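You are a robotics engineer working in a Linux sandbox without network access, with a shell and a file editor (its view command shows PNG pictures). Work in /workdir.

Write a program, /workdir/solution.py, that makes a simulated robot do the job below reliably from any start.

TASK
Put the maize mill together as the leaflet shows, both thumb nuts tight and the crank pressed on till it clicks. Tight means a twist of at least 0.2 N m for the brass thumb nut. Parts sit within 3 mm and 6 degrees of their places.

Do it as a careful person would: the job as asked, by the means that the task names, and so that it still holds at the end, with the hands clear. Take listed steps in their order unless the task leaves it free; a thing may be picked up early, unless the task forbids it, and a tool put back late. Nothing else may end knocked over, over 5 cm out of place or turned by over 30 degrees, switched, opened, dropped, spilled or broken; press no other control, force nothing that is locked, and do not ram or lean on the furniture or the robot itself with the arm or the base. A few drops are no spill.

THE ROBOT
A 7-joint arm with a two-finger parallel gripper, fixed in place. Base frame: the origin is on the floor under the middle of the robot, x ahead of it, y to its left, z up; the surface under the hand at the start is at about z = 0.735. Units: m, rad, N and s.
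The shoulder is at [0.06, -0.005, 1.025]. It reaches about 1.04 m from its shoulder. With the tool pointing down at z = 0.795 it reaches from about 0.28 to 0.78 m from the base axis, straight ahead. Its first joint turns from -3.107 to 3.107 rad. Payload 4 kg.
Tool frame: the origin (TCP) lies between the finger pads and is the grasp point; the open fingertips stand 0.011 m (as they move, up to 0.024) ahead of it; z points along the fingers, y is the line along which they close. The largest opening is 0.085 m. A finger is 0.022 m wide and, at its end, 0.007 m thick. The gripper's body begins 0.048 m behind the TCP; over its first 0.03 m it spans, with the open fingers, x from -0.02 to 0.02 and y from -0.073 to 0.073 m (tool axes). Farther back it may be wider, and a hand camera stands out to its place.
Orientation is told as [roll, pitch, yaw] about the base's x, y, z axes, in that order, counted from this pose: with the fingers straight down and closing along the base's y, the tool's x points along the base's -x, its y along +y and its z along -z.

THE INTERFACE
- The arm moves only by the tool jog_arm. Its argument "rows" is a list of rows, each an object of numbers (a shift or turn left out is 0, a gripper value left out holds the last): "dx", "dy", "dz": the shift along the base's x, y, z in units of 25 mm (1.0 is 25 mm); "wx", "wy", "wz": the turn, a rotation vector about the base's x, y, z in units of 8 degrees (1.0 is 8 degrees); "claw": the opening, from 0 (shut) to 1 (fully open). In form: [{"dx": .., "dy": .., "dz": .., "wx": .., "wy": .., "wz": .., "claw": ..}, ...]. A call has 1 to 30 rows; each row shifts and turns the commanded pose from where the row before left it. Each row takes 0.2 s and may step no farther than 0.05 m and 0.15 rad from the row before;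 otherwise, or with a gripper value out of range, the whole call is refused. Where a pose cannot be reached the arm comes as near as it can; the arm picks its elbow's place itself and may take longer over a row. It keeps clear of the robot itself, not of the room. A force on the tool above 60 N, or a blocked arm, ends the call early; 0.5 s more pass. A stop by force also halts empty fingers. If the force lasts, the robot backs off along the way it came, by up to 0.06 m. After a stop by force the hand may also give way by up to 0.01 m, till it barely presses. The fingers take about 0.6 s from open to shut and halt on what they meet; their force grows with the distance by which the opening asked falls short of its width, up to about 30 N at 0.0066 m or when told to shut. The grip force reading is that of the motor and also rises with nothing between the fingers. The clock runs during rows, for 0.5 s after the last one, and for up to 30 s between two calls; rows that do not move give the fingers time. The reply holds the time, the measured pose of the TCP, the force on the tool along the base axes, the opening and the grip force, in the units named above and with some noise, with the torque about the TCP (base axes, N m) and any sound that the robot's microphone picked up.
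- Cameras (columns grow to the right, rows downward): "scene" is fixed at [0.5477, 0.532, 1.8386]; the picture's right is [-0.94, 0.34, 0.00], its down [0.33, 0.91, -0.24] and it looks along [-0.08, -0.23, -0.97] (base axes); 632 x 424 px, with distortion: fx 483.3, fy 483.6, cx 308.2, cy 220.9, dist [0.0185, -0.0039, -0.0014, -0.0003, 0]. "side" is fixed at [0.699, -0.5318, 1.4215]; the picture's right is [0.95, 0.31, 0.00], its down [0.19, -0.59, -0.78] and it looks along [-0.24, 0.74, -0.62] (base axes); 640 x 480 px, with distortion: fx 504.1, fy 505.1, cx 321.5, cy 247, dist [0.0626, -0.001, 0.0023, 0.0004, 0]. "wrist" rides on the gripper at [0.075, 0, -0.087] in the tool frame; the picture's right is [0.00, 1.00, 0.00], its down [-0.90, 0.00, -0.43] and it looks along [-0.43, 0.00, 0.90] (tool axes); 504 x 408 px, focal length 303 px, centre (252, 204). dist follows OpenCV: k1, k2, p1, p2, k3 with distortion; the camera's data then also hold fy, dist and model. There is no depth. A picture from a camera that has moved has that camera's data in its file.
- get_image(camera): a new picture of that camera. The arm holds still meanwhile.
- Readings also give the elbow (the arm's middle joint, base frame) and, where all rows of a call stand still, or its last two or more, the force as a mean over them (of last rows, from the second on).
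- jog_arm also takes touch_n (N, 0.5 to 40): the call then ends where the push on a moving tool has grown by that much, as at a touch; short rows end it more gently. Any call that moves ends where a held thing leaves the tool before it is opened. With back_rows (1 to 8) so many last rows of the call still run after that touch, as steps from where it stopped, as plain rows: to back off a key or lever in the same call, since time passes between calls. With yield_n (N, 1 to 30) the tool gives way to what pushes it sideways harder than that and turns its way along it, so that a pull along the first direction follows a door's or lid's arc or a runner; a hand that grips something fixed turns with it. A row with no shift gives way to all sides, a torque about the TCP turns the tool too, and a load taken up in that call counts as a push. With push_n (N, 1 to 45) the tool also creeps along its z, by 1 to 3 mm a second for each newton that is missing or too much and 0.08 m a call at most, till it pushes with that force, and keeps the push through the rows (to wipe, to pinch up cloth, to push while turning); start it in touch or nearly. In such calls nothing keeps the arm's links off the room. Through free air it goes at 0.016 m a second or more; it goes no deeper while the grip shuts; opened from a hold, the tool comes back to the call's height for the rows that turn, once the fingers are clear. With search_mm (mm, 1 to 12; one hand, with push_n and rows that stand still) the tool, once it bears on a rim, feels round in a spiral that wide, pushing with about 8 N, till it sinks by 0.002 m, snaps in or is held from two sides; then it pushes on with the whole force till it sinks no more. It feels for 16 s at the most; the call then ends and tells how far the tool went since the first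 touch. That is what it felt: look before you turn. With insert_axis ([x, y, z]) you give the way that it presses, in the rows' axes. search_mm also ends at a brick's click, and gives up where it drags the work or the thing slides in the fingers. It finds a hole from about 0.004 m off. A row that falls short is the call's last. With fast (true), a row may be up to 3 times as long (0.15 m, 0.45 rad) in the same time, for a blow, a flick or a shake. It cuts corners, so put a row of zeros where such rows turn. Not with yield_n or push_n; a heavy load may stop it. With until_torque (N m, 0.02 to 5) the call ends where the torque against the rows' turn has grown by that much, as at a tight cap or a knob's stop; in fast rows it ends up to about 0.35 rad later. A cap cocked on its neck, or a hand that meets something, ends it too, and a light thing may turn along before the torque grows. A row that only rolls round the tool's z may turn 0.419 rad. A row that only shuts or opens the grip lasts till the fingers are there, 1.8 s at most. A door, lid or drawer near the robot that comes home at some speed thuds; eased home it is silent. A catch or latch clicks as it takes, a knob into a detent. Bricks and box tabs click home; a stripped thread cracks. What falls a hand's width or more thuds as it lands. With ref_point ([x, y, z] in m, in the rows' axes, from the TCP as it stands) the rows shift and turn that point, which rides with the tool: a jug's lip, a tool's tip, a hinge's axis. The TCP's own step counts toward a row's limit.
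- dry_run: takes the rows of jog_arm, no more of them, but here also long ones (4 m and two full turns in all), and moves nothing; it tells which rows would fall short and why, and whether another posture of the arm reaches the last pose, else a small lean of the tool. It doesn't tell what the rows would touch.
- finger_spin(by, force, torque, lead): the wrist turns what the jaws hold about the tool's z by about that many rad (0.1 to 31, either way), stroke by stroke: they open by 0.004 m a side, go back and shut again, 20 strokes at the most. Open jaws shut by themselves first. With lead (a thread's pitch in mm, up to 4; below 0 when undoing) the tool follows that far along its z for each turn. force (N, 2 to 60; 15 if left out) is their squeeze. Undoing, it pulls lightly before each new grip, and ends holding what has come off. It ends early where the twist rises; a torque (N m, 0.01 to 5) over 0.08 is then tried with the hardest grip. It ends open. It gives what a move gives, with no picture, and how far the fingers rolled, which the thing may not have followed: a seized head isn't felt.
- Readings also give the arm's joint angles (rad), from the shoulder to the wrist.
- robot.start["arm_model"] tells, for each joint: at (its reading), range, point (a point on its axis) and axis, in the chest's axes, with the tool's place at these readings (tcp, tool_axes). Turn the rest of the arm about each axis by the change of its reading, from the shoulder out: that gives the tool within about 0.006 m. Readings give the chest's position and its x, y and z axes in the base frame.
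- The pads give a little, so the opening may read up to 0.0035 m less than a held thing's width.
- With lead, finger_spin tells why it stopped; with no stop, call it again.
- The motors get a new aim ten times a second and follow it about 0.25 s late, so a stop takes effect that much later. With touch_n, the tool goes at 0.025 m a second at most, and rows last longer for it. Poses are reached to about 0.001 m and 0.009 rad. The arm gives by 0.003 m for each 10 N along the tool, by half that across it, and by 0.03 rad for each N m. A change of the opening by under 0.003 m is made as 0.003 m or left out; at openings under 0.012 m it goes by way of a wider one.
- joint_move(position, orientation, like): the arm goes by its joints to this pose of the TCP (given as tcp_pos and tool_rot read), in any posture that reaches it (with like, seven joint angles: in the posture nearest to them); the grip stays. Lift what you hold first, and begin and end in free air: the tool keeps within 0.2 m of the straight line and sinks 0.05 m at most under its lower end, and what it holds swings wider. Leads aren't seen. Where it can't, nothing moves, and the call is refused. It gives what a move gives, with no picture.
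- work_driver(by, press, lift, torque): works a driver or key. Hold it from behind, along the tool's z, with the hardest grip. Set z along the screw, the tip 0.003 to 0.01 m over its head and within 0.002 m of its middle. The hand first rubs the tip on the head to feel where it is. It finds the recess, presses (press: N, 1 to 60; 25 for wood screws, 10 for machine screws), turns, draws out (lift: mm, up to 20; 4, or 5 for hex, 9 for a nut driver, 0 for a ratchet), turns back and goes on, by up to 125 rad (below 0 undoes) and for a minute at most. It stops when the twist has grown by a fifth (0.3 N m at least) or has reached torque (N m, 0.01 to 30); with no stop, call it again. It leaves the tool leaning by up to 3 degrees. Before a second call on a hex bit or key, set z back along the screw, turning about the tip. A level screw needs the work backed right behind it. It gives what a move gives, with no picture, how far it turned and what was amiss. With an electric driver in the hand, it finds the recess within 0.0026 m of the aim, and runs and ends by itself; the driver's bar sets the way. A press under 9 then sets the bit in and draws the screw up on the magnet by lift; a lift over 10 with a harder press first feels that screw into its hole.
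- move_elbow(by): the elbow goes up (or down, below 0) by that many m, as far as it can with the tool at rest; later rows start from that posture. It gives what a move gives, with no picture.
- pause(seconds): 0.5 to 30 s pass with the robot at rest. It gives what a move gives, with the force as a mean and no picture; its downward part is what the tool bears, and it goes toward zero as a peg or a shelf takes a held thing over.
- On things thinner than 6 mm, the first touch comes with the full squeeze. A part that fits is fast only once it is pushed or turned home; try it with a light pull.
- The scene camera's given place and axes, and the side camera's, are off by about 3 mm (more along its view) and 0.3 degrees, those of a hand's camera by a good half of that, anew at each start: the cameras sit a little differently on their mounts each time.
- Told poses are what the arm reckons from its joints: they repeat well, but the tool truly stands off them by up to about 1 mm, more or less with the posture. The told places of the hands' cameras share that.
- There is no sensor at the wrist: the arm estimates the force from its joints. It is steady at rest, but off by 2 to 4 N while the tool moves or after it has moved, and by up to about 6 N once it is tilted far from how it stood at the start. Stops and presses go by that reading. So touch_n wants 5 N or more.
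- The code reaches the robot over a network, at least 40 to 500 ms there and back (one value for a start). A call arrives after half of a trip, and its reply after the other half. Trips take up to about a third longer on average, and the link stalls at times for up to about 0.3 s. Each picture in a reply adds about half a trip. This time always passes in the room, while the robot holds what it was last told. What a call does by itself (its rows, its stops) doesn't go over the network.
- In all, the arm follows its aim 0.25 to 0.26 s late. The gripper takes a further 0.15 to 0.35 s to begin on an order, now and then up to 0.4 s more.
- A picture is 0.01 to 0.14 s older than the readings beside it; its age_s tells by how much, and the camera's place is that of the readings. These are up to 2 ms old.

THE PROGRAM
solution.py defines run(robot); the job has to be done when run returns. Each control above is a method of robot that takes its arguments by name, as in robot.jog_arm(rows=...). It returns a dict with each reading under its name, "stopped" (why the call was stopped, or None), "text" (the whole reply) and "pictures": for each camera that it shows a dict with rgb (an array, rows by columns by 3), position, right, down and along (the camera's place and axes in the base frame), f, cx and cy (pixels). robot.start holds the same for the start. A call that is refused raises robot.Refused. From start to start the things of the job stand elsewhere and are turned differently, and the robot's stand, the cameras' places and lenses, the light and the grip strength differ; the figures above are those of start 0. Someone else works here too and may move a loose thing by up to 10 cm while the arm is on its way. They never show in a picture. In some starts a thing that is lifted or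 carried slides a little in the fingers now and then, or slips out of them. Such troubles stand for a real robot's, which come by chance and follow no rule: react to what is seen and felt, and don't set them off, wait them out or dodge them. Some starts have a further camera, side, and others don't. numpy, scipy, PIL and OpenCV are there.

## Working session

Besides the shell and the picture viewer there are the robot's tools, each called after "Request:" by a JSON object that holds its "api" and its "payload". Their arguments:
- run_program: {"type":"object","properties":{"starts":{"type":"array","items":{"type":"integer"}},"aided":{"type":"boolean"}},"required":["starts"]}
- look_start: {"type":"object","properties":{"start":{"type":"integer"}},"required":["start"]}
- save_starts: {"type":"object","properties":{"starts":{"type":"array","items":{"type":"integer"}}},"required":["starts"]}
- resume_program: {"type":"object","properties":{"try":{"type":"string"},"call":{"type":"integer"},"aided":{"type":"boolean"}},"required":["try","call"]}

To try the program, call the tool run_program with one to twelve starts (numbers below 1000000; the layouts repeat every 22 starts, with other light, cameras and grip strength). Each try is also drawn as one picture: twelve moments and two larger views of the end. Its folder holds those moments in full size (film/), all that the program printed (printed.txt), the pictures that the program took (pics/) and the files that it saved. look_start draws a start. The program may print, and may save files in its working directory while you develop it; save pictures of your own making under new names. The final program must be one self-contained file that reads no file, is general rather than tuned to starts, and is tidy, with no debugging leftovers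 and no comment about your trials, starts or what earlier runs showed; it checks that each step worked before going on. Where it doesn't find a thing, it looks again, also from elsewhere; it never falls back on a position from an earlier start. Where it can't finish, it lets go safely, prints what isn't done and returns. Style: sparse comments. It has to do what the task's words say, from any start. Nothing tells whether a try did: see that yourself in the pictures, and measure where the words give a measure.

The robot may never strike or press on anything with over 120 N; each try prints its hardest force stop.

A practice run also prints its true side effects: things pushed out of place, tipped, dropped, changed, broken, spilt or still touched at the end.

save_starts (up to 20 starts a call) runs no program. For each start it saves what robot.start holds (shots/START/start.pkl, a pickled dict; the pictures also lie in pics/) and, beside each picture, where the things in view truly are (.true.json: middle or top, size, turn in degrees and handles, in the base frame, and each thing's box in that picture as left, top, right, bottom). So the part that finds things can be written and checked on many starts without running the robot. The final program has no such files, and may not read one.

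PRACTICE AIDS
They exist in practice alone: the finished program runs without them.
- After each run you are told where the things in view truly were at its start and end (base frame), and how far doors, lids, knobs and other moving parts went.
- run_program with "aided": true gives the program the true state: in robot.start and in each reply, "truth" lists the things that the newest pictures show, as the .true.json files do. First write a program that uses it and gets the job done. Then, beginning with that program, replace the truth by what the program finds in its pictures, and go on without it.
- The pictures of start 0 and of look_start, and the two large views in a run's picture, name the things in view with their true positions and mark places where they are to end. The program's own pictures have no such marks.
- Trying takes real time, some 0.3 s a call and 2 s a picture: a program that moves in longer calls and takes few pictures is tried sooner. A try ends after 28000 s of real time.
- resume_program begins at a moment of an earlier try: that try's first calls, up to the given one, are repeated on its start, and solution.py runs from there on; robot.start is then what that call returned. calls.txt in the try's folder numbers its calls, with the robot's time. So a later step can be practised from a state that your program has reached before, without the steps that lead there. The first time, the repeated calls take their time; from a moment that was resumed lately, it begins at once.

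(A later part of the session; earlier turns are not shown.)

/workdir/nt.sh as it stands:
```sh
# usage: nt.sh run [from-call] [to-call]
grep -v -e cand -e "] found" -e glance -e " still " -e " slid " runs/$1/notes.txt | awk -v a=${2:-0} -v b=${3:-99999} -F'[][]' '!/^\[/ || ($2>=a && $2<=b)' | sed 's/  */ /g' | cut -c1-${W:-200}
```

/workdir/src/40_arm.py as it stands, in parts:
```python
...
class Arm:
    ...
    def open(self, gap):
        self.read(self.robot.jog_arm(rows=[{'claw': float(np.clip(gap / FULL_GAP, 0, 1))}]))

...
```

```bash
cd /workdir && python - <<'E'
import re,glob,collections,numpy as np
D=collections.defaultdict(list)
for f in sorted(glob.glob('runs/010*/notes.txt')):
    for l in open(f):
        m=re.search(r'SEATED ([a-z ]+) ([\d.]+) \[(.*?)\] \[(.*?)\]',l)
        if m: D[m[1]].append([float(m[2]),*map(float,m[3].split()),*map(float,m[4].split())])
for k,v in D.items():
    v=np.array(v); print(f'{k:13s} n{len(v)} score {v[:,0].min():.2f}/{np.median(v[:,0]):.2f} lat {np.sort(np.hypot(v[:,1],v[:,2]))[-3:].round(1)} dz {v[:,3].min():.1f}..{v[:,3].max():.1f} tilt {np.hypot(v[:,4],v[:,5]).max():.1f} yaw {abs(v[:,6]).max():.1f}')
G=collections.defaultdict(list)
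for f in sorted(glob.glob('runs/010*/notes.txt')):
    for l in open(f):
        m=re.search(r'glance ([a-z ]+) ([\d.]+) (\d+) ([\d.]+)',l)
        if m and float(m[2])<.36: print(f[5:16],l.strip())
        m=re.search(r'(measure|mill) ([a-z ]+) ([\d.]+) \[(.*?)\] (\d+)',l)
        if m: G[m[1],m[2]].append((float(m[3]),float(m[4].split()[-1]),int(m[5])))
for k,v in sorted(G.items()):
    v=np.array(v); print(k,len(v),np.sort(v[:,0])[:4],'last',np.sort(v[:,1])[:4],'count',v[:,2].min())
E
W=170 sh nt.sh 010_start47 | tail -42
```

```text
cup           n12 score 0.67/0.74 lat [0.6 0.6 1.3] dz -0.3..0.7 tilt 0.9 yaw 0.1
short pillar  n21 score 0.65/0.73 lat [0.8 0.9 1.3] dz -0.6..0.5 tilt 0.4 yaw 0.0
chamber       n9 score 0.64/0.71 lat [0.6 0.6 0.7] dz -0.2..0.5 tilt 0.5 yaw 0.3
ring          n9 score 0.62/0.70 lat [1.1 1.1 1.2] dz -0.3..0.7 tilt 1.8 yaw 0.5
spindle       n9 score 0.64/0.73 lat [0.9 1.  1.2] dz -0.4..0.6 tilt 0.4 yaw 0.0
cone          n9 score 0.42/0.45 lat [1.3 1.4 1.9] dz -0.3..0.4 tilt 1.3 yaw 0.0
hopper        n9 score 0.62/0.73 lat [1.1 1.1 2.3] dz -0.7..0.3 tilt 0.3 yaw 0.2
long pillar   n18 score 0.68/0.74 lat [1.6 1.8 1.8] dz -1.1..0.9 tilt 0.8 yaw 0.0
bridge        n9 score 0.69/0.74 lat [0.4 0.5 0.9] dz -0.6..0.5 tilt 1.3 yaw 0.3
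nut           n17 score 0.50/0.60 lat [1.2 1.2 1.4] dz -0.9..0.5 tilt 1.6 yaw 0.2
crank         n4 score 0.45/0.48 lat [0.7 1.1 1.5] dz -2.5..2.5 tilt 2.4 yaw 4.0
('measure', 'bridge') 20 [0.78 0.78 0.79 0.8 ] last [0.72 0.75 0.76 0.77] count 761.0
('measure', 'chamber') 20 [0.64 0.65 0.66 0.66] last [0.55 0.58 0.59 0.6 ] count 1231.0
('measure', 'cone') 22 [0.5  0.62 0.63 0.65] last [0.04 0.65 0.66 0.67] count 310.0
('measure', 'crank') 16 [0.55 0.56 0.57 0.58] last [0.49 0.53 0.54 0.57] count 379.0
('measure', 'cup') 24 [0.75 0.76 0.77 0.77] last [0.73 0.74 0.75 0.75] count 741.0
('measure', 'hopper') 18 [0.6  0.62 0.63 0.65] last [0.57 0.57 0.59 0.62] count 1056.0
('measure', 'long pillar') 36 [0.67 0.68 0.68 0.68] last [0.65 0.66 0.66 0.67] count 152.0
('measure', 'nut') 49 [0.58 0.59 0.59 0.6 ] last [0.55 0.59 0.6  0.6 ] count 178.0
('measure', 'ring') 18 [0.69 0.7  0.7  0.7 ] last [0.68 0.69 0.7  0.7 ] count 469.0
('measure', 'short pillar') 44 [0.69 0.7  0.7  0.71] last [0.64 0.69 0.7  0.7 ] count 237.0
('measure', 'spindle') 18 [0.74 0.76 0.77 0.77] last [0.7  0.72 0.75 0.77] count 130.0
('mill', 'bridge') 9 [0.69 0.7  0.71 0.73] last [0.64 0.65 0.72 0.73] count 968.0
('mill', 'chamber') 27 [0.64 0.64 0.64 0.64] last [0.59 0.59 0.62 0.63] count 917.0
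('mill', 'cone') 9 [0.42 0.42 0.43 0.44] last [0.42 0.44 0.45 0.46] count 313.0
('mill', 'crank') 4 [0.45 0.46 0.51 0.54] last [0.43 0.47 0.49 0.56] count 563.0
('mill', 'cup') 12 [0.67 0.71 0.72 0.72] last [0.7  0.72 0.73 0.73] count 1073.0
('mill', 'foot') 254 [0.61 0.61 0.61 0.62] last [0.51 0.54 0.56 0.56] count 332.0
('mill', 'hopper') 9 [0.62 0.66 0.67 0.72] last [0.59 0.63 0.63 0.69] count 1228.0
('mill', 'long pillar') 18 [0.68 0.69 0.7  0.7 ] last [0.69 0.7  0.72 0.74] count 185.0
('mill', 'nut') 17 [0.5  0.52 0.52 0.54] last [0.52 0.55 0.56 0.56] count 231.0
('mill', 'ring') 18 [0.6  0.61 0.62 0.64] last [0.47 0.48 0.58 0.59] count 557.0
('mill', 'short pillar') 21 [0.65 0.66 0.68 0.7 ] last [0.65 0.66 0.68 0.7 ] count 260.0
('mill', 'spindle') 22 [0.49 0.6  0.63 0.63] last [0.64 0.69 0.69 0.74] count 92.0
[625] SLID crank 1 23.20
[625] #232 hold crank 0.60 [0.65] 118 moved [-0.49 0.58 -0.11 0.12 -0.93 -0.78]
[628] #235 hold crank 0.55 [0.6] 119 moved [ 0.34 0.21 -0.02 0. -0. -0.25]
[630] #238 hold crank 0.55 [0.6] 121 moved [ 0.01 0.09 0.06 0.02 0. -0.02]
[632] settled 2 [0.34 0.37 0.28] [-0.83 -0.54 4.71]
[633] halted stopped in row 11: the force on the tool changed b [ 0.5 -2.3 -0.6] [ 1.49 1.13 0.48 1.67 0.85 0.84 -2.49] [-2.45 1.55 3.56]
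[633] sink -6.00 False -1.67 [ 0.5 -2.3 -0.6] [-0.16 -0.3 0.37] 22.80
[635] PLAN crank 0 True 5.98 lean 0.26 from [0.47 0.28 0.77] 0.00
[640] #239 measure crank 0.59 [0.55 0.67] 402 moved [-1.03 -1.02 0.1 0.09 -0.64 1.74]
[640] #240 flat crank 0.59 [0.54 0.67] 402 moved [-1.13 -1.07 0.15 0.01 -0.05 1.8 ]
[644] settled 1 [0.54 0.32 0.38] [-0.39 5.35 -2.1 ]
[645] #241 measure crank 0.58 [0.52 0.67 0.58] 588 moved [-0.04 0.07 -0.76 0.48 -0.11 0.08]
[645] #242 flat crank 0.57 [0.53 0.67 0.55] 587 moved [-0.05 0.04 -0.49 0.01 0.04 0.07]
[648] settled 2 [ 0.29 -0.18 -0.05] [ 1.72 -1.43 2. ]
[649] gripped crank 25.60 25.60 32.60 [ 0.8 -0.06 1.53]
[651] SLID crank 1 25.60
[651] #245 hold crank 0.60 [0.64] 159 moved [-1.32 -0.13 2.22 0.12 -3.71 0.65]
[658] #248 hold crank 0.57 [0.58 0.58 0.58] 477 moved [ 0. -0.06 -0.03 0.03 -0.01 0.11]
[660] #251 hold crank 0.58 [0.59 0.61] 318 moved [-0.03 -0.04 -0.04 0.08 0.02 -0. ]
[660] #252 mill foot 0.83 [0.89 0.65 0.88 0.94] 593 moved [-0.07 -0.87 0.4 0.01 0.02 -0.02]
[660] #253 mill spindle 0.60 [0.63 0.7 nan nan] 92 moved [ 0.12 0.2 0.17 0.06 0.1 -0.01]
[661] settled 1 [ 0.05 -0.4 -0.2 ] [0.19 3.26 3.25]
[662] sink 218.00 True 218.08 [ 2.1 -0.9 0. ] [0. 0.26 0.27] 25.60
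[663] halted stopped in row 23: the force on the tool changed b [ 1.3 -1.3 0.9] [-0.23 0.62 -0.64 1.36 0.33 1.22 0.56] [-0.18 -0.57 6.62]
[663] sink 195.00 False 201.88 [ 1.3 -1.3 0.9] [0.06 0.02 0.24] 25.60
[664] jog_arm {'push_n': 12} [-1.25 -2.57 9. ] 25.60 ['ft_torque: [0.07, 0.09, 0.22]', 'grasp_force: 33.2']
[664] pressed 12 974.21 False
[665] jog_arm {'push_n': 17} [-1.58 -3.78 14.93] 25.60 ['ft_torque: [0.05, -0.02, 0.23]', 'grasp_force: 32.6']
[665] pressed 17 974.01 False
[666] jog_arm {'push_n': 22} [-1.55 -3.35 18.02] 25.60 ['ft_torque: [-0.03, 0.13, 0.0]', 'grasp_force: 32.5']
[666] pressed 22 969.71 False
[667] SOUND ['heard: snap']
[667] jog_arm {'push_n': 27} [-2.79 -2.63 21.91] 25.20 ['ft_torque: [0.12, 0.15, 0.01]', 'grasp_force: 32.7', 'heard: snap']
[667] pressed 27 964.91 True
[668] eased 964.81 [-1.43 -3.47 15.04]
[669] eased 964.81 [ 0.04 -2.89 8.69]
[670] eased 964.81 [ 0.84 -2.6 5.34]
[671] eased 964.81 [ 1.15 -2.47 3.78]
[681] #254 mill foot 0.75 [0.83 0.81 0.59] 611 moved [-1.04 -0.9 -0.38 0.02 0.04 -0.13]
[681] #255 mill crank 0.46 [0.49 0.45 0.47] 596 moved [ 1.11 1.12 -0.95 0.49 2.29 3.15]
[681] SEATED crank 0.46 [ 1.49 0.17 -0.95] [1.92 1.46 3.12]
[683] cpu 127.84
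```

```bash
cd /workdir && python - <<'E'
import re,glob,collections,numpy as np
G=collections.defaultdict(list)
for f in sorted(glob.glob('runs/010*/notes.txt')):
    for l in open(f):
        m=re.search(r'#(\d+) hold ([a-z ]+) ([\d.]+) \[(.*?)\] (\d+)',l)
        if m: G[m[2]].append((float(m[3]),int(m[5]),f[14:16]+'#'+m[1]))
for k,v in sorted(G.items()):
    v.sort(); print(k,len(v),v[:4],'med',v[len(v)//2][0])
G=collections.defaultdict(list)
for f in sorted(glob.glob('runs/010*/notes.txt')):
    for l in open(f):
        m=re.search(r'glance ([a-z ]+) ([\d.]+) (\d+) ([\d.]+)',l)
        if m: G[m[1]].append((float(m[2]),int(m[3]),float(m[4])))
for k,v in sorted(G.items()):
    v.sort(); print('glance',k,len(v),v[:4])
E
grep -E 'TROUBLE|GIVEN' runs/010*/notes.txt | cut -c1-130; W=150 sh nt.sh 010_start50 | grep -A14 'PLAN nut' | head -50
```

```text
bridge 28 [(0.09, 244, '51#170'), (0.63, 852, '44#173'), (0.66, 284, '44#170'), (0.67, 548, '44#176')] med 0.72
chamber 28 [(0.56, 574, '47#54'), (0.57, 569, '50#52'), (0.58, 543, '54#54'), (0.58, 571, '50#68')] med 0.65
cone 28 [(0.62, 152, '50#118'), (0.63, 152, '54#104'), (0.64, 150, '52#116'), (0.65, 150, '44#104')] med 0.67
crank 24 [(0.47, 118, '54#227'), (0.5, 250, '54#246'), (0.52, 80, '45#222'), (0.53, 80, '45#219')] med 0.57
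cup 36 [(0.55, 302, '46#6'), (0.59, 300, '54#6'), (0.59, 304, '52#6'), (0.6, 281, '47#6')] med 0.66
hopper 27 [(0.49, 367, '55#121'), (0.49, 368, '44#121'), (0.5, 380, '54#121'), (0.52, 722, '44#127')] med 0.58
long pillar 56 [(0.44, 66, '47#154'), (0.49, 67, '52#166'), (0.52, 85, '55#154'), (0.53, 69, '45#154')] med 0.68
nut 69 [(0.4, 96, '55#202'), (0.41, 71, '44#202'), (0.41, 72, '54#186'), (0.41, 73, '47#190')] med 0.52
ring 27 [(0.49, 422, '50#90'), (0.55, 212, '54#70'), (0.55, 416, '45#76'), (0.55, 428, '47#76')] med 0.62
short pillar 64 [(0.69, 86, '48#22'), (0.7, 84, '54#22'), (0.71, 86, '54#38'), (0.72, 84, '55#38')] med 0.78
spindle 27 [(0.49, 142, '54#93'), (0.53, 44, '55#87'), (0.53, 73, '54#87'), (0.53, 78, '44#87')] med 0.66
glance bridge 41 [(0.6, 74, 0.47), (0.69, 321, 1.71), (0.75, 290, 1.23), (0.76, 110, 1.91)]
glance chamber 23 [(0.69, 651, 0.96), (0.72, 1250, 0.19), (0.73, 1248, 0.06), (0.74, 1259, 0.47)]
glance cone 30 [(0.61, 260, 1.36), (0.68, 147, 1.14), (0.68, 233, 1.53), (0.69, 157, 1.23)]
glance crank 48 [(0.44, 99, 1.13), (0.49, 78, 1.62), (0.56, 57, 3.05), (0.6, 343, 1.71)]
glance cup 12 [(0.84, 747, 0.78), (0.85, 753, 0.19), (0.85, 753, 0.41), (0.86, 760, 0.61)]
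glance foot 86 [(0.57, 95, 2.45), (0.61, 132, 8.29), (0.62, 149, 5.84), (0.63, 183, 4.37)]
glance hopper 34 [(0.57, 93, 0.44), (0.68, 431, 1.51), (0.69, 588, 1.78), (0.7, 439, 0.83)]
glance long pillar 101 [(0.44, 75, 0.08), (0.53, 157, 1.11), (0.57, 100, 0.47), (0.59, 97, 1.44)]
glance nut 80 [(0.53, 91, 1.21), (0.54, 53, 0.84), (0.56, 74, 0.58), (0.58, 117, 0.58)]
glance ring 30 [(0.71, 84, 1.14), (0.72, 77, 0.36), (0.72, 317, 1.5), (0.73, 84, 0.81)]
glance short pillar 34 [(0.75, 147, 1.09), (0.75, 258, 0.2), (0.76, 97, 0.23), (0.76, 249, 0.45)]
glance spindle 17 [(0.69, 184, 1.09), (0.7, 224, 1.91), (0.71, 85, 1.07), (0.74, 96, 0.75)]
runs/010_start44/notes.txt:[551] TROUBLE the crank cannot be gripped
runs/010_start44/notes.txt:[574] TROUBLE the crank cannot be gripped
runs/010_start44/notes.txt:[596] TROUBLE the crank cannot be gripped
runs/010_start44/notes.txt:[618] TROUBLE the crank cannot be gripped
runs/010_start44/notes.txt:[618] GIVEN UP the crank cannot be gripped
runs/010_start45/notes.txt:[642] TROUBLE the arm was stopped on its way
runs/010_start45/notes.txt:[642] GIVEN UP the arm was stopped on its way
runs/010_start46/notes.txt:[63] TROUBLE the short pillar cannot be gripped
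runs/010_start46/notes.txt:[110] TROUBLE the short pillar cannot be gripped
runs/010_start46/notes.txt:[158] TROUBLE the short pillar cannot be gripped
runs/010_start46/notes.txt:[206] TROUBLE the short pillar cannot be gripped
runs/010_start46/notes.txt:[206] GIVEN UP the short pillar cannot be gripped
runs/010_start47/notes.txt:[515] TROUBLE no nut is to be seen
runs/010_start48/notes.txt:[100] TROUBLE the short pillar cannot be gripped
runs/010_start48/notes.txt:[123] TROUBLE the short pillar cannot be gripped
runs/010_start48/notes.txt:[145] TROUBLE the short pillar cannot be gripped
runs/010_start48/notes.txt:[167] TROUBLE the short pillar cannot be gripped
runs/010_start48/notes.txt:[167] GIVEN UP the short pillar cannot be gripped
runs/010_start50/notes.txt:[173] TROUBLE the chamber slipped out of the fingers
runs/010_start50/notes.txt:[349] TROUBLE the cone slipped out of the fingers
runs/010_start50/notes.txt:[624] TROUBLE the nut slipped out of the fingers
runs/010_start50/notes.txt:[688] TROUBLE the nut cannot be gripped
runs/010_start50/notes.txt:[710] TROUBLE the nut cannot be gripped
runs/010_start50/notes.txt:[732] TROUBLE the nut cannot be gripped
runs/010_start50/notes.txt:[754] TROUBLE the nut cannot be gripped
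runs/010_start50/notes.txt:[754] GIVEN UP the nut cannot be gripped
runs/010_start51/notes.txt:[460] TROUBLE the bridge slipped out of the fingers
runs/010_start51/notes.txt:[663] TROUBLE the crank cannot be gripped
runs/010_start51/notes.txt:[685] TROUBLE the crank cannot be gripped
runs/010_start51/notes.txt:[707] TROUBLE the crank cannot be gripped
runs/010_start51/notes.txt:[729] TROUBLE the crank cannot be gripped
runs/010_start51/notes.txt:[729] GIVEN UP the crank cannot be gripped
runs/010_start52/notes.txt:[288] TROUBLE the cone is not in the fingers
runs/010_start52/notes.txt:[576] TROUBLE the arm was stopped while lining up
runs/010_start52/notes.txt:[666] TROUBLE the crank cannot be gripped
runs/010_start52/notes.txt:[688] TROUBLE the crank cannot be gripped
runs/010_start52/notes.txt:[710] TROUBLE the crank cannot be gripped
runs/010_start52/notes.txt:[732] TROUBLE the crank cannot be gripped
runs/010_start52/notes.txt:[732] GIVEN UP the crank cannot be gripped
runs/010_start53/notes.txt:[121] TROUBLE the short pillar slipped out of the fingers
runs/010_start53/notes.txt:[186] TROUBLE the chamber cannot be gripped
runs/010_start53/notes.txt:[208] TROUBLE the chamber cannot be gripped
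runs/010_start53/notes.txt:[230] TROUBLE the chamber cannot be gripped
runs/010_start53/notes.txt:[252] TROUBLE the chamber cannot be gripped
runs/010_start53/notes.txt:[252] GIVEN UP the chamber cannot be gripped
runs/010_start55/notes.txt:[567] TROUBLE the crank cannot be gripped
runs/010_start55/notes.txt:[589] TROUBLE the crank cannot be gripped
runs/010_start55/notes.txt:[611] TROUBLE the crank cannot be gripped
runs/010_start55/notes.txt:[633] TROUBLE the crank cannot be gripped
runs/010_start55/notes.txt:[633] GIVEN UP the crank cannot be gripped
[588] PLAN nut -1 False 8.91 lean 30.00 from [ 0.36 -0.14 0.74] 27.16
[593] #213 measure nut 0.59 [0.65 0.6 ] 196 moved [0.56 0.66 0.21 0.86 2.91 0.38]
[596] settled 0 [ 0.03 -0.06 0.21] [-5.36 -0.76 -1.41]
[597] #214 measure nut 0.60 [0.64 0.61 0.61] 294 moved [-0.17 0.06 -0.04 0.01 1.13 -0.01]
[599] settled 1 [ 0.18 -0.35 -0.56] [0. 0. 0.]
[600] gripped nut 27.30 26.60 30.80 [0.5 2.38 0.51]
[602] #217 hold nut 0.55 [0.62] 74 moved [ 0.02 0.02 0.02 0.01 -0. -0.05]
[605] #220 hold nut 0.52 [0.59] 76 moved [ 0.38 -0.02 0.26 0. 0.04 -0.01]
[607] #223 hold nut 0.55 [0.62] 76 moved [ 0.06 -0.02 0.07 0. 0.02 -0.01]
[608] settled 1 [-0.77 -0.07 0.01] [-4.25 -2.6 0.31]
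[609] halted stopped in row 10: the force on the tool changed b [-1.8 2.5 0.5] [ 0.69 0.98 -0.23 1.38 0.53 1.26 0.42] [0.22 0.72 6.69]
[609] sink -6.00 False 0.06 [-1.8 2.5 0.5] [-0.28 -0.2 0.11] 26.80
[611] PLAN nut -1 True 6.84 lean 0.26 from [0.45 0.26 0.75] 0.00
[616] #224 measure nut 0.68 [0.75 0.67] 201 moved [ 0.34 0.42 -0.32 1.11 1.81 -0.17]
[616] #225 flat nut 0.67 [0.73 0.67] 200 moved [ 0.77 0.31 -0.09 0.01 0.01 -0.17]
[619] settled 0 [ 0.59 -0.47 0.08] [ 3.56 -3.64 2.06]
[620] #226 measure nut 0.68 [0.73 0.67 0.69] 297 moved [ 0.01 0.06 -0.07 1.01 -0.11 -0.12]
[620] #227 flat nut 0.67 [0.72 0.68 0.69] 299 moved [ 0.02 -0.13 0. 0. -0.01 -0.12]
[622] settled 1 [-0.26 -0.17 0.13] [-0.99 1.74 2. ]
[623] gripped nut 28.40 26.60 30.80 [-1. 1.32 -1.01]
[624] halted stopped in row 5: the held thing left the tool; th [-1.5 1.8 -0.1] [ 0.49 0.71 -0.14 1.76 0.15 0.68 -0.2 ] [-0.96 0.7 0.67]
[624] TROUBLE the nut slipped out of the fingers
[649] #228 stock nut 0.72 [ nan nan nan nan nan 0.76 0.76 0.73 nan nan] 276 moved [-0.14 0.1 0.7 0.44 0.29 0.02]
[649] #229 stock crank 0.65 [ nan nan 0.67 0.69 0.7 0.65 0.68 0.56 nan nan] 1235 moved [-0.22 0.04 0.09 -0.02 -0.42 -0.14]
[649] #230 stock nut 0.28 [0.29 0.31 0.21 nan nan nan nan nan 0.34 0.3 ] 496 moved [ 1.02 -2.09 -1.46 -0.26 -1.65 0.02]
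[649] PLAN nut -1 True 6.84 lean 0.26 from [0.45 0.26 0.75] 0.00
[654] #231 measure nut 0.64 [0.75 0.59] 201 moved [ 0.24 0.72 -0.39 0.78 0.54 -0.05]
[654] #232 flat nut 0.64 [0.75 0.6 ] 200 moved [ 0.43 0.66 -0.07 0. -0. -0.04]
[657] settled 0 [0.08 0.85 0.12] [ 1.83 0.96 -2.72]
[658] #233 measure nut 0.65 [0.74 0.6 0.66] 298 moved [-0.24 0. -0.35 0.72 0.44 -0.23]
[658] #234 flat nut 0.65 [0.74 0.61 0.66] 298 moved [-0.08 -0.11 -0.16 0. 0. -0.22]
[659] settled 0 [-0.39 0.19 0.43] [0. 0. 0.]
[660] gripped nut 28.40 26.60 30.40 [-1. 1.11 0.33]
[662] #237 hold nut 0.49 [0.54] 84 moved [-0.06 -0.04 0.03 0. 0. 0. ]
[669] #240 hold nut 0.54 [0.53 0.57 0.59] 252 moved [-0.16 -0.06 0.13 0. -0. 0. ]
[671] #243 hold nut 0.55 [0.59 0.57] 168 moved [-0.09 -0. 0.09 -0. -0. -0. ]
[671] #244 mill foot 0.82 [0.76 0.89 0.84 0.82] 508 moved [-0.09 0.05 -0.06 0.03 -0.03 0.07]
[672] settled 1 [-0.29 -0.02 -0.78] [ 2.76 -0.43 1.26]
[673] sink 198.00 True 197.47 [-0.8 1.5 -0.6] [-0.14 -0.13 0.05] 28.40
[674] halted stopped in row 11: the force on the tool changed b [-0.6 0.6 0.9] [-0.2 0.24 -0.11 1.89 0.03 1.02 0.72] [ 0.38 -0.35 14.74]
```

```bash
cd /workdir && for r in 49 54 45; do W=170 sh nt.sh 010_start$r | grep -E 'sink|pressed|eased|SEATED crank|SOUND|halted' | tail -14; echo; done; grep -A8 'finger_spin' runs/010_start54/notes.txt | grep finger_spin | cut -c1-420 | head -4
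```

```text
[588] halted stopped in row 11: the force on the tool changed b [1.4 0. 1.7] [ 0.73 0.74 0.06 1.69 -0.06 0.7 -0.64] [0.36 0.78 5.86]
[588] sink -6.00 False 1.11 [1.4 0. 1.7] [-0.18 0.34 -0.1 ] 22.70
[621] sink 218.00 True 218.04 [ 0.9 1.7 -0.6] [-0.27 0.38 -0.3 ] 25.60
[622] halted stopped in row 19: the force on the tool changed b [0.4 1.2 1.7] [ 0.32 0.46 0.43 1.53 -0.1 1.18 -1.46] [-1.92 -0.48 8.03]
[622] sink 195.00 False 203.14 [0.4 1.2 1.7] [-0.28 0.22 -0.2 ] 25.60
[623] pressed 12 974.43 False
[624] pressed 17 974.23 False
[625] pressed 22 974.03 False
[626] SOUND ['heard: snap']
[626] pressed 27 972.43 True
[627] eased 972.33 [-0.94 2.33 14.4 ]
[628] eased 972.33 [0.3 2.2 8.98]
[629] eased 972.33 [1.53 1.99 3.75]
[639] SEATED crank 0.51 [ 0.45 0.59 -2.54] [-0.05 0.64 -0.67]

[631] halted stopped in row 11: the force on the tool changed b [2.8 1.9 2.3] [ 1.46 1.18 -0.62 2.28 2.33 1.6 -2.88] [2.06 0.04 3.14]
[631] sink -6.00 False -1.58 [2.8 1.9 2.3] [-0.42 0.39 0.2 ] 22.80
[662] sink 218.00 True 218.02 [ 1. 2.4 -1.3] [-0.27 -0.06 -0.18] 25.60
[663] halted stopped in row 22: the force on the tool changed b [ 2.3 1.3 -1.1] [ 0.34 0.91 -1.14 1.11 0.79 1.53 1.04] [-0.32 -0.03 6.86]
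[663] sink 195.00 False 202.02 [ 2.3 1.3 -1.1] [-0.21 0.07 -0.09] 25.60
[664] pressed 12 973.17 False
[665] pressed 17 972.87 False
[666] SOUND ['heard: snap']
[666] pressed 22 971.87 True
[667] eased 971.87 [ 2.01 2.19 14.89]
[668] eased 971.87 [2.38 2.84 8.99]
[669] eased 971.87 [2.8 2.62 5.75]
[670] eased 971.87 [2.59 3.73 4.04]
[680] SEATED crank 0.45 [ 0.44 -1.04 -1.53] [-0.88 1.11 0.3 ]

[616] pressed 17 974.80 False
[617] pressed 22 973.30 False
[618] pressed 27 966.80 False
[619] eased 966.90 [-1.5 -0.16 13.22]
[620] eased 967.00 [-0.19 0.35 8.1 ]
[621] eased 967.00 [0.72 0.64 4.66]
[631] SEATED crank 0.54 [0.5 0.09 2.54] [1.29 0.92 4.03]
[636] halted stopped in row 13: the force on the tool changed b [-0.4 -0.5 0. ] [ 0.22 0.44 -0.1 1.48 0.05 1.22 -0.01] [-1.19 -0.15 -2.44]
[637] SOUND ['heard: snap']
[637] pressed 20 986.69 True
[638] eased 986.69 [-3.2 -1.45 12.34]
[639] eased 986.69 [-2.26 -1.08 7.17]
[640] eased 986.69 [-1.56 -0.87 3.75]
[642] halted stopped in row 3: the held thing left the tool; th [ 0.5 1. -0.5] [ 0.22 0.43 -0.1 1.45 0.04 1.27 -0.01] [ 1.1 0. -10.07]

[523] finger_spin {'by': 31, 'force': 15, 'torque': 0.3, 'lead': 1.25} [ 1.5   1.42 -0.66] 40.80 ['ft_torque: [-0.32, 0.13, -0.13]', 'grasp_force: 0.1', 'fingers rolled: 16.755', 'strokes: 6']
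[524] finger_spin {'by': 31, 'force': 15, 'torque': 0.3, 'lead': 1.25} [ 0.42  0.55 -0.16] 40.80 ['ft_torque: [-0.05, -0.21, -0.03]', 'grasp_force: 0.1', 'fingers rolled: 15.708', 'strokes: 6']
[525] finger_spin {'by': 31, 'force': 15, 'torque': 0.3, 'lead': 1.25} [ 1.06  1.58 -1.09] 40.80 ['ft_torque: [-0.35, 0.03, -0.18]', 'grasp_force: 0.1', 'fingers rolled: 5.411', 'strokes: 4', 'stopped: the twist at the wrist rose to the torque asked for']
[596] finger_spin {'by': 31, 'force': 15, 'torque': 0.3, 'lead': 1.25} [ 1.76  0.96 -0.8 ] 40.80 ['ft_torque: [-0.06, 0.09, -0.04]', 'grasp_force: 0.0', 'fingers rolled: 14.486', 'strokes: 6']
```

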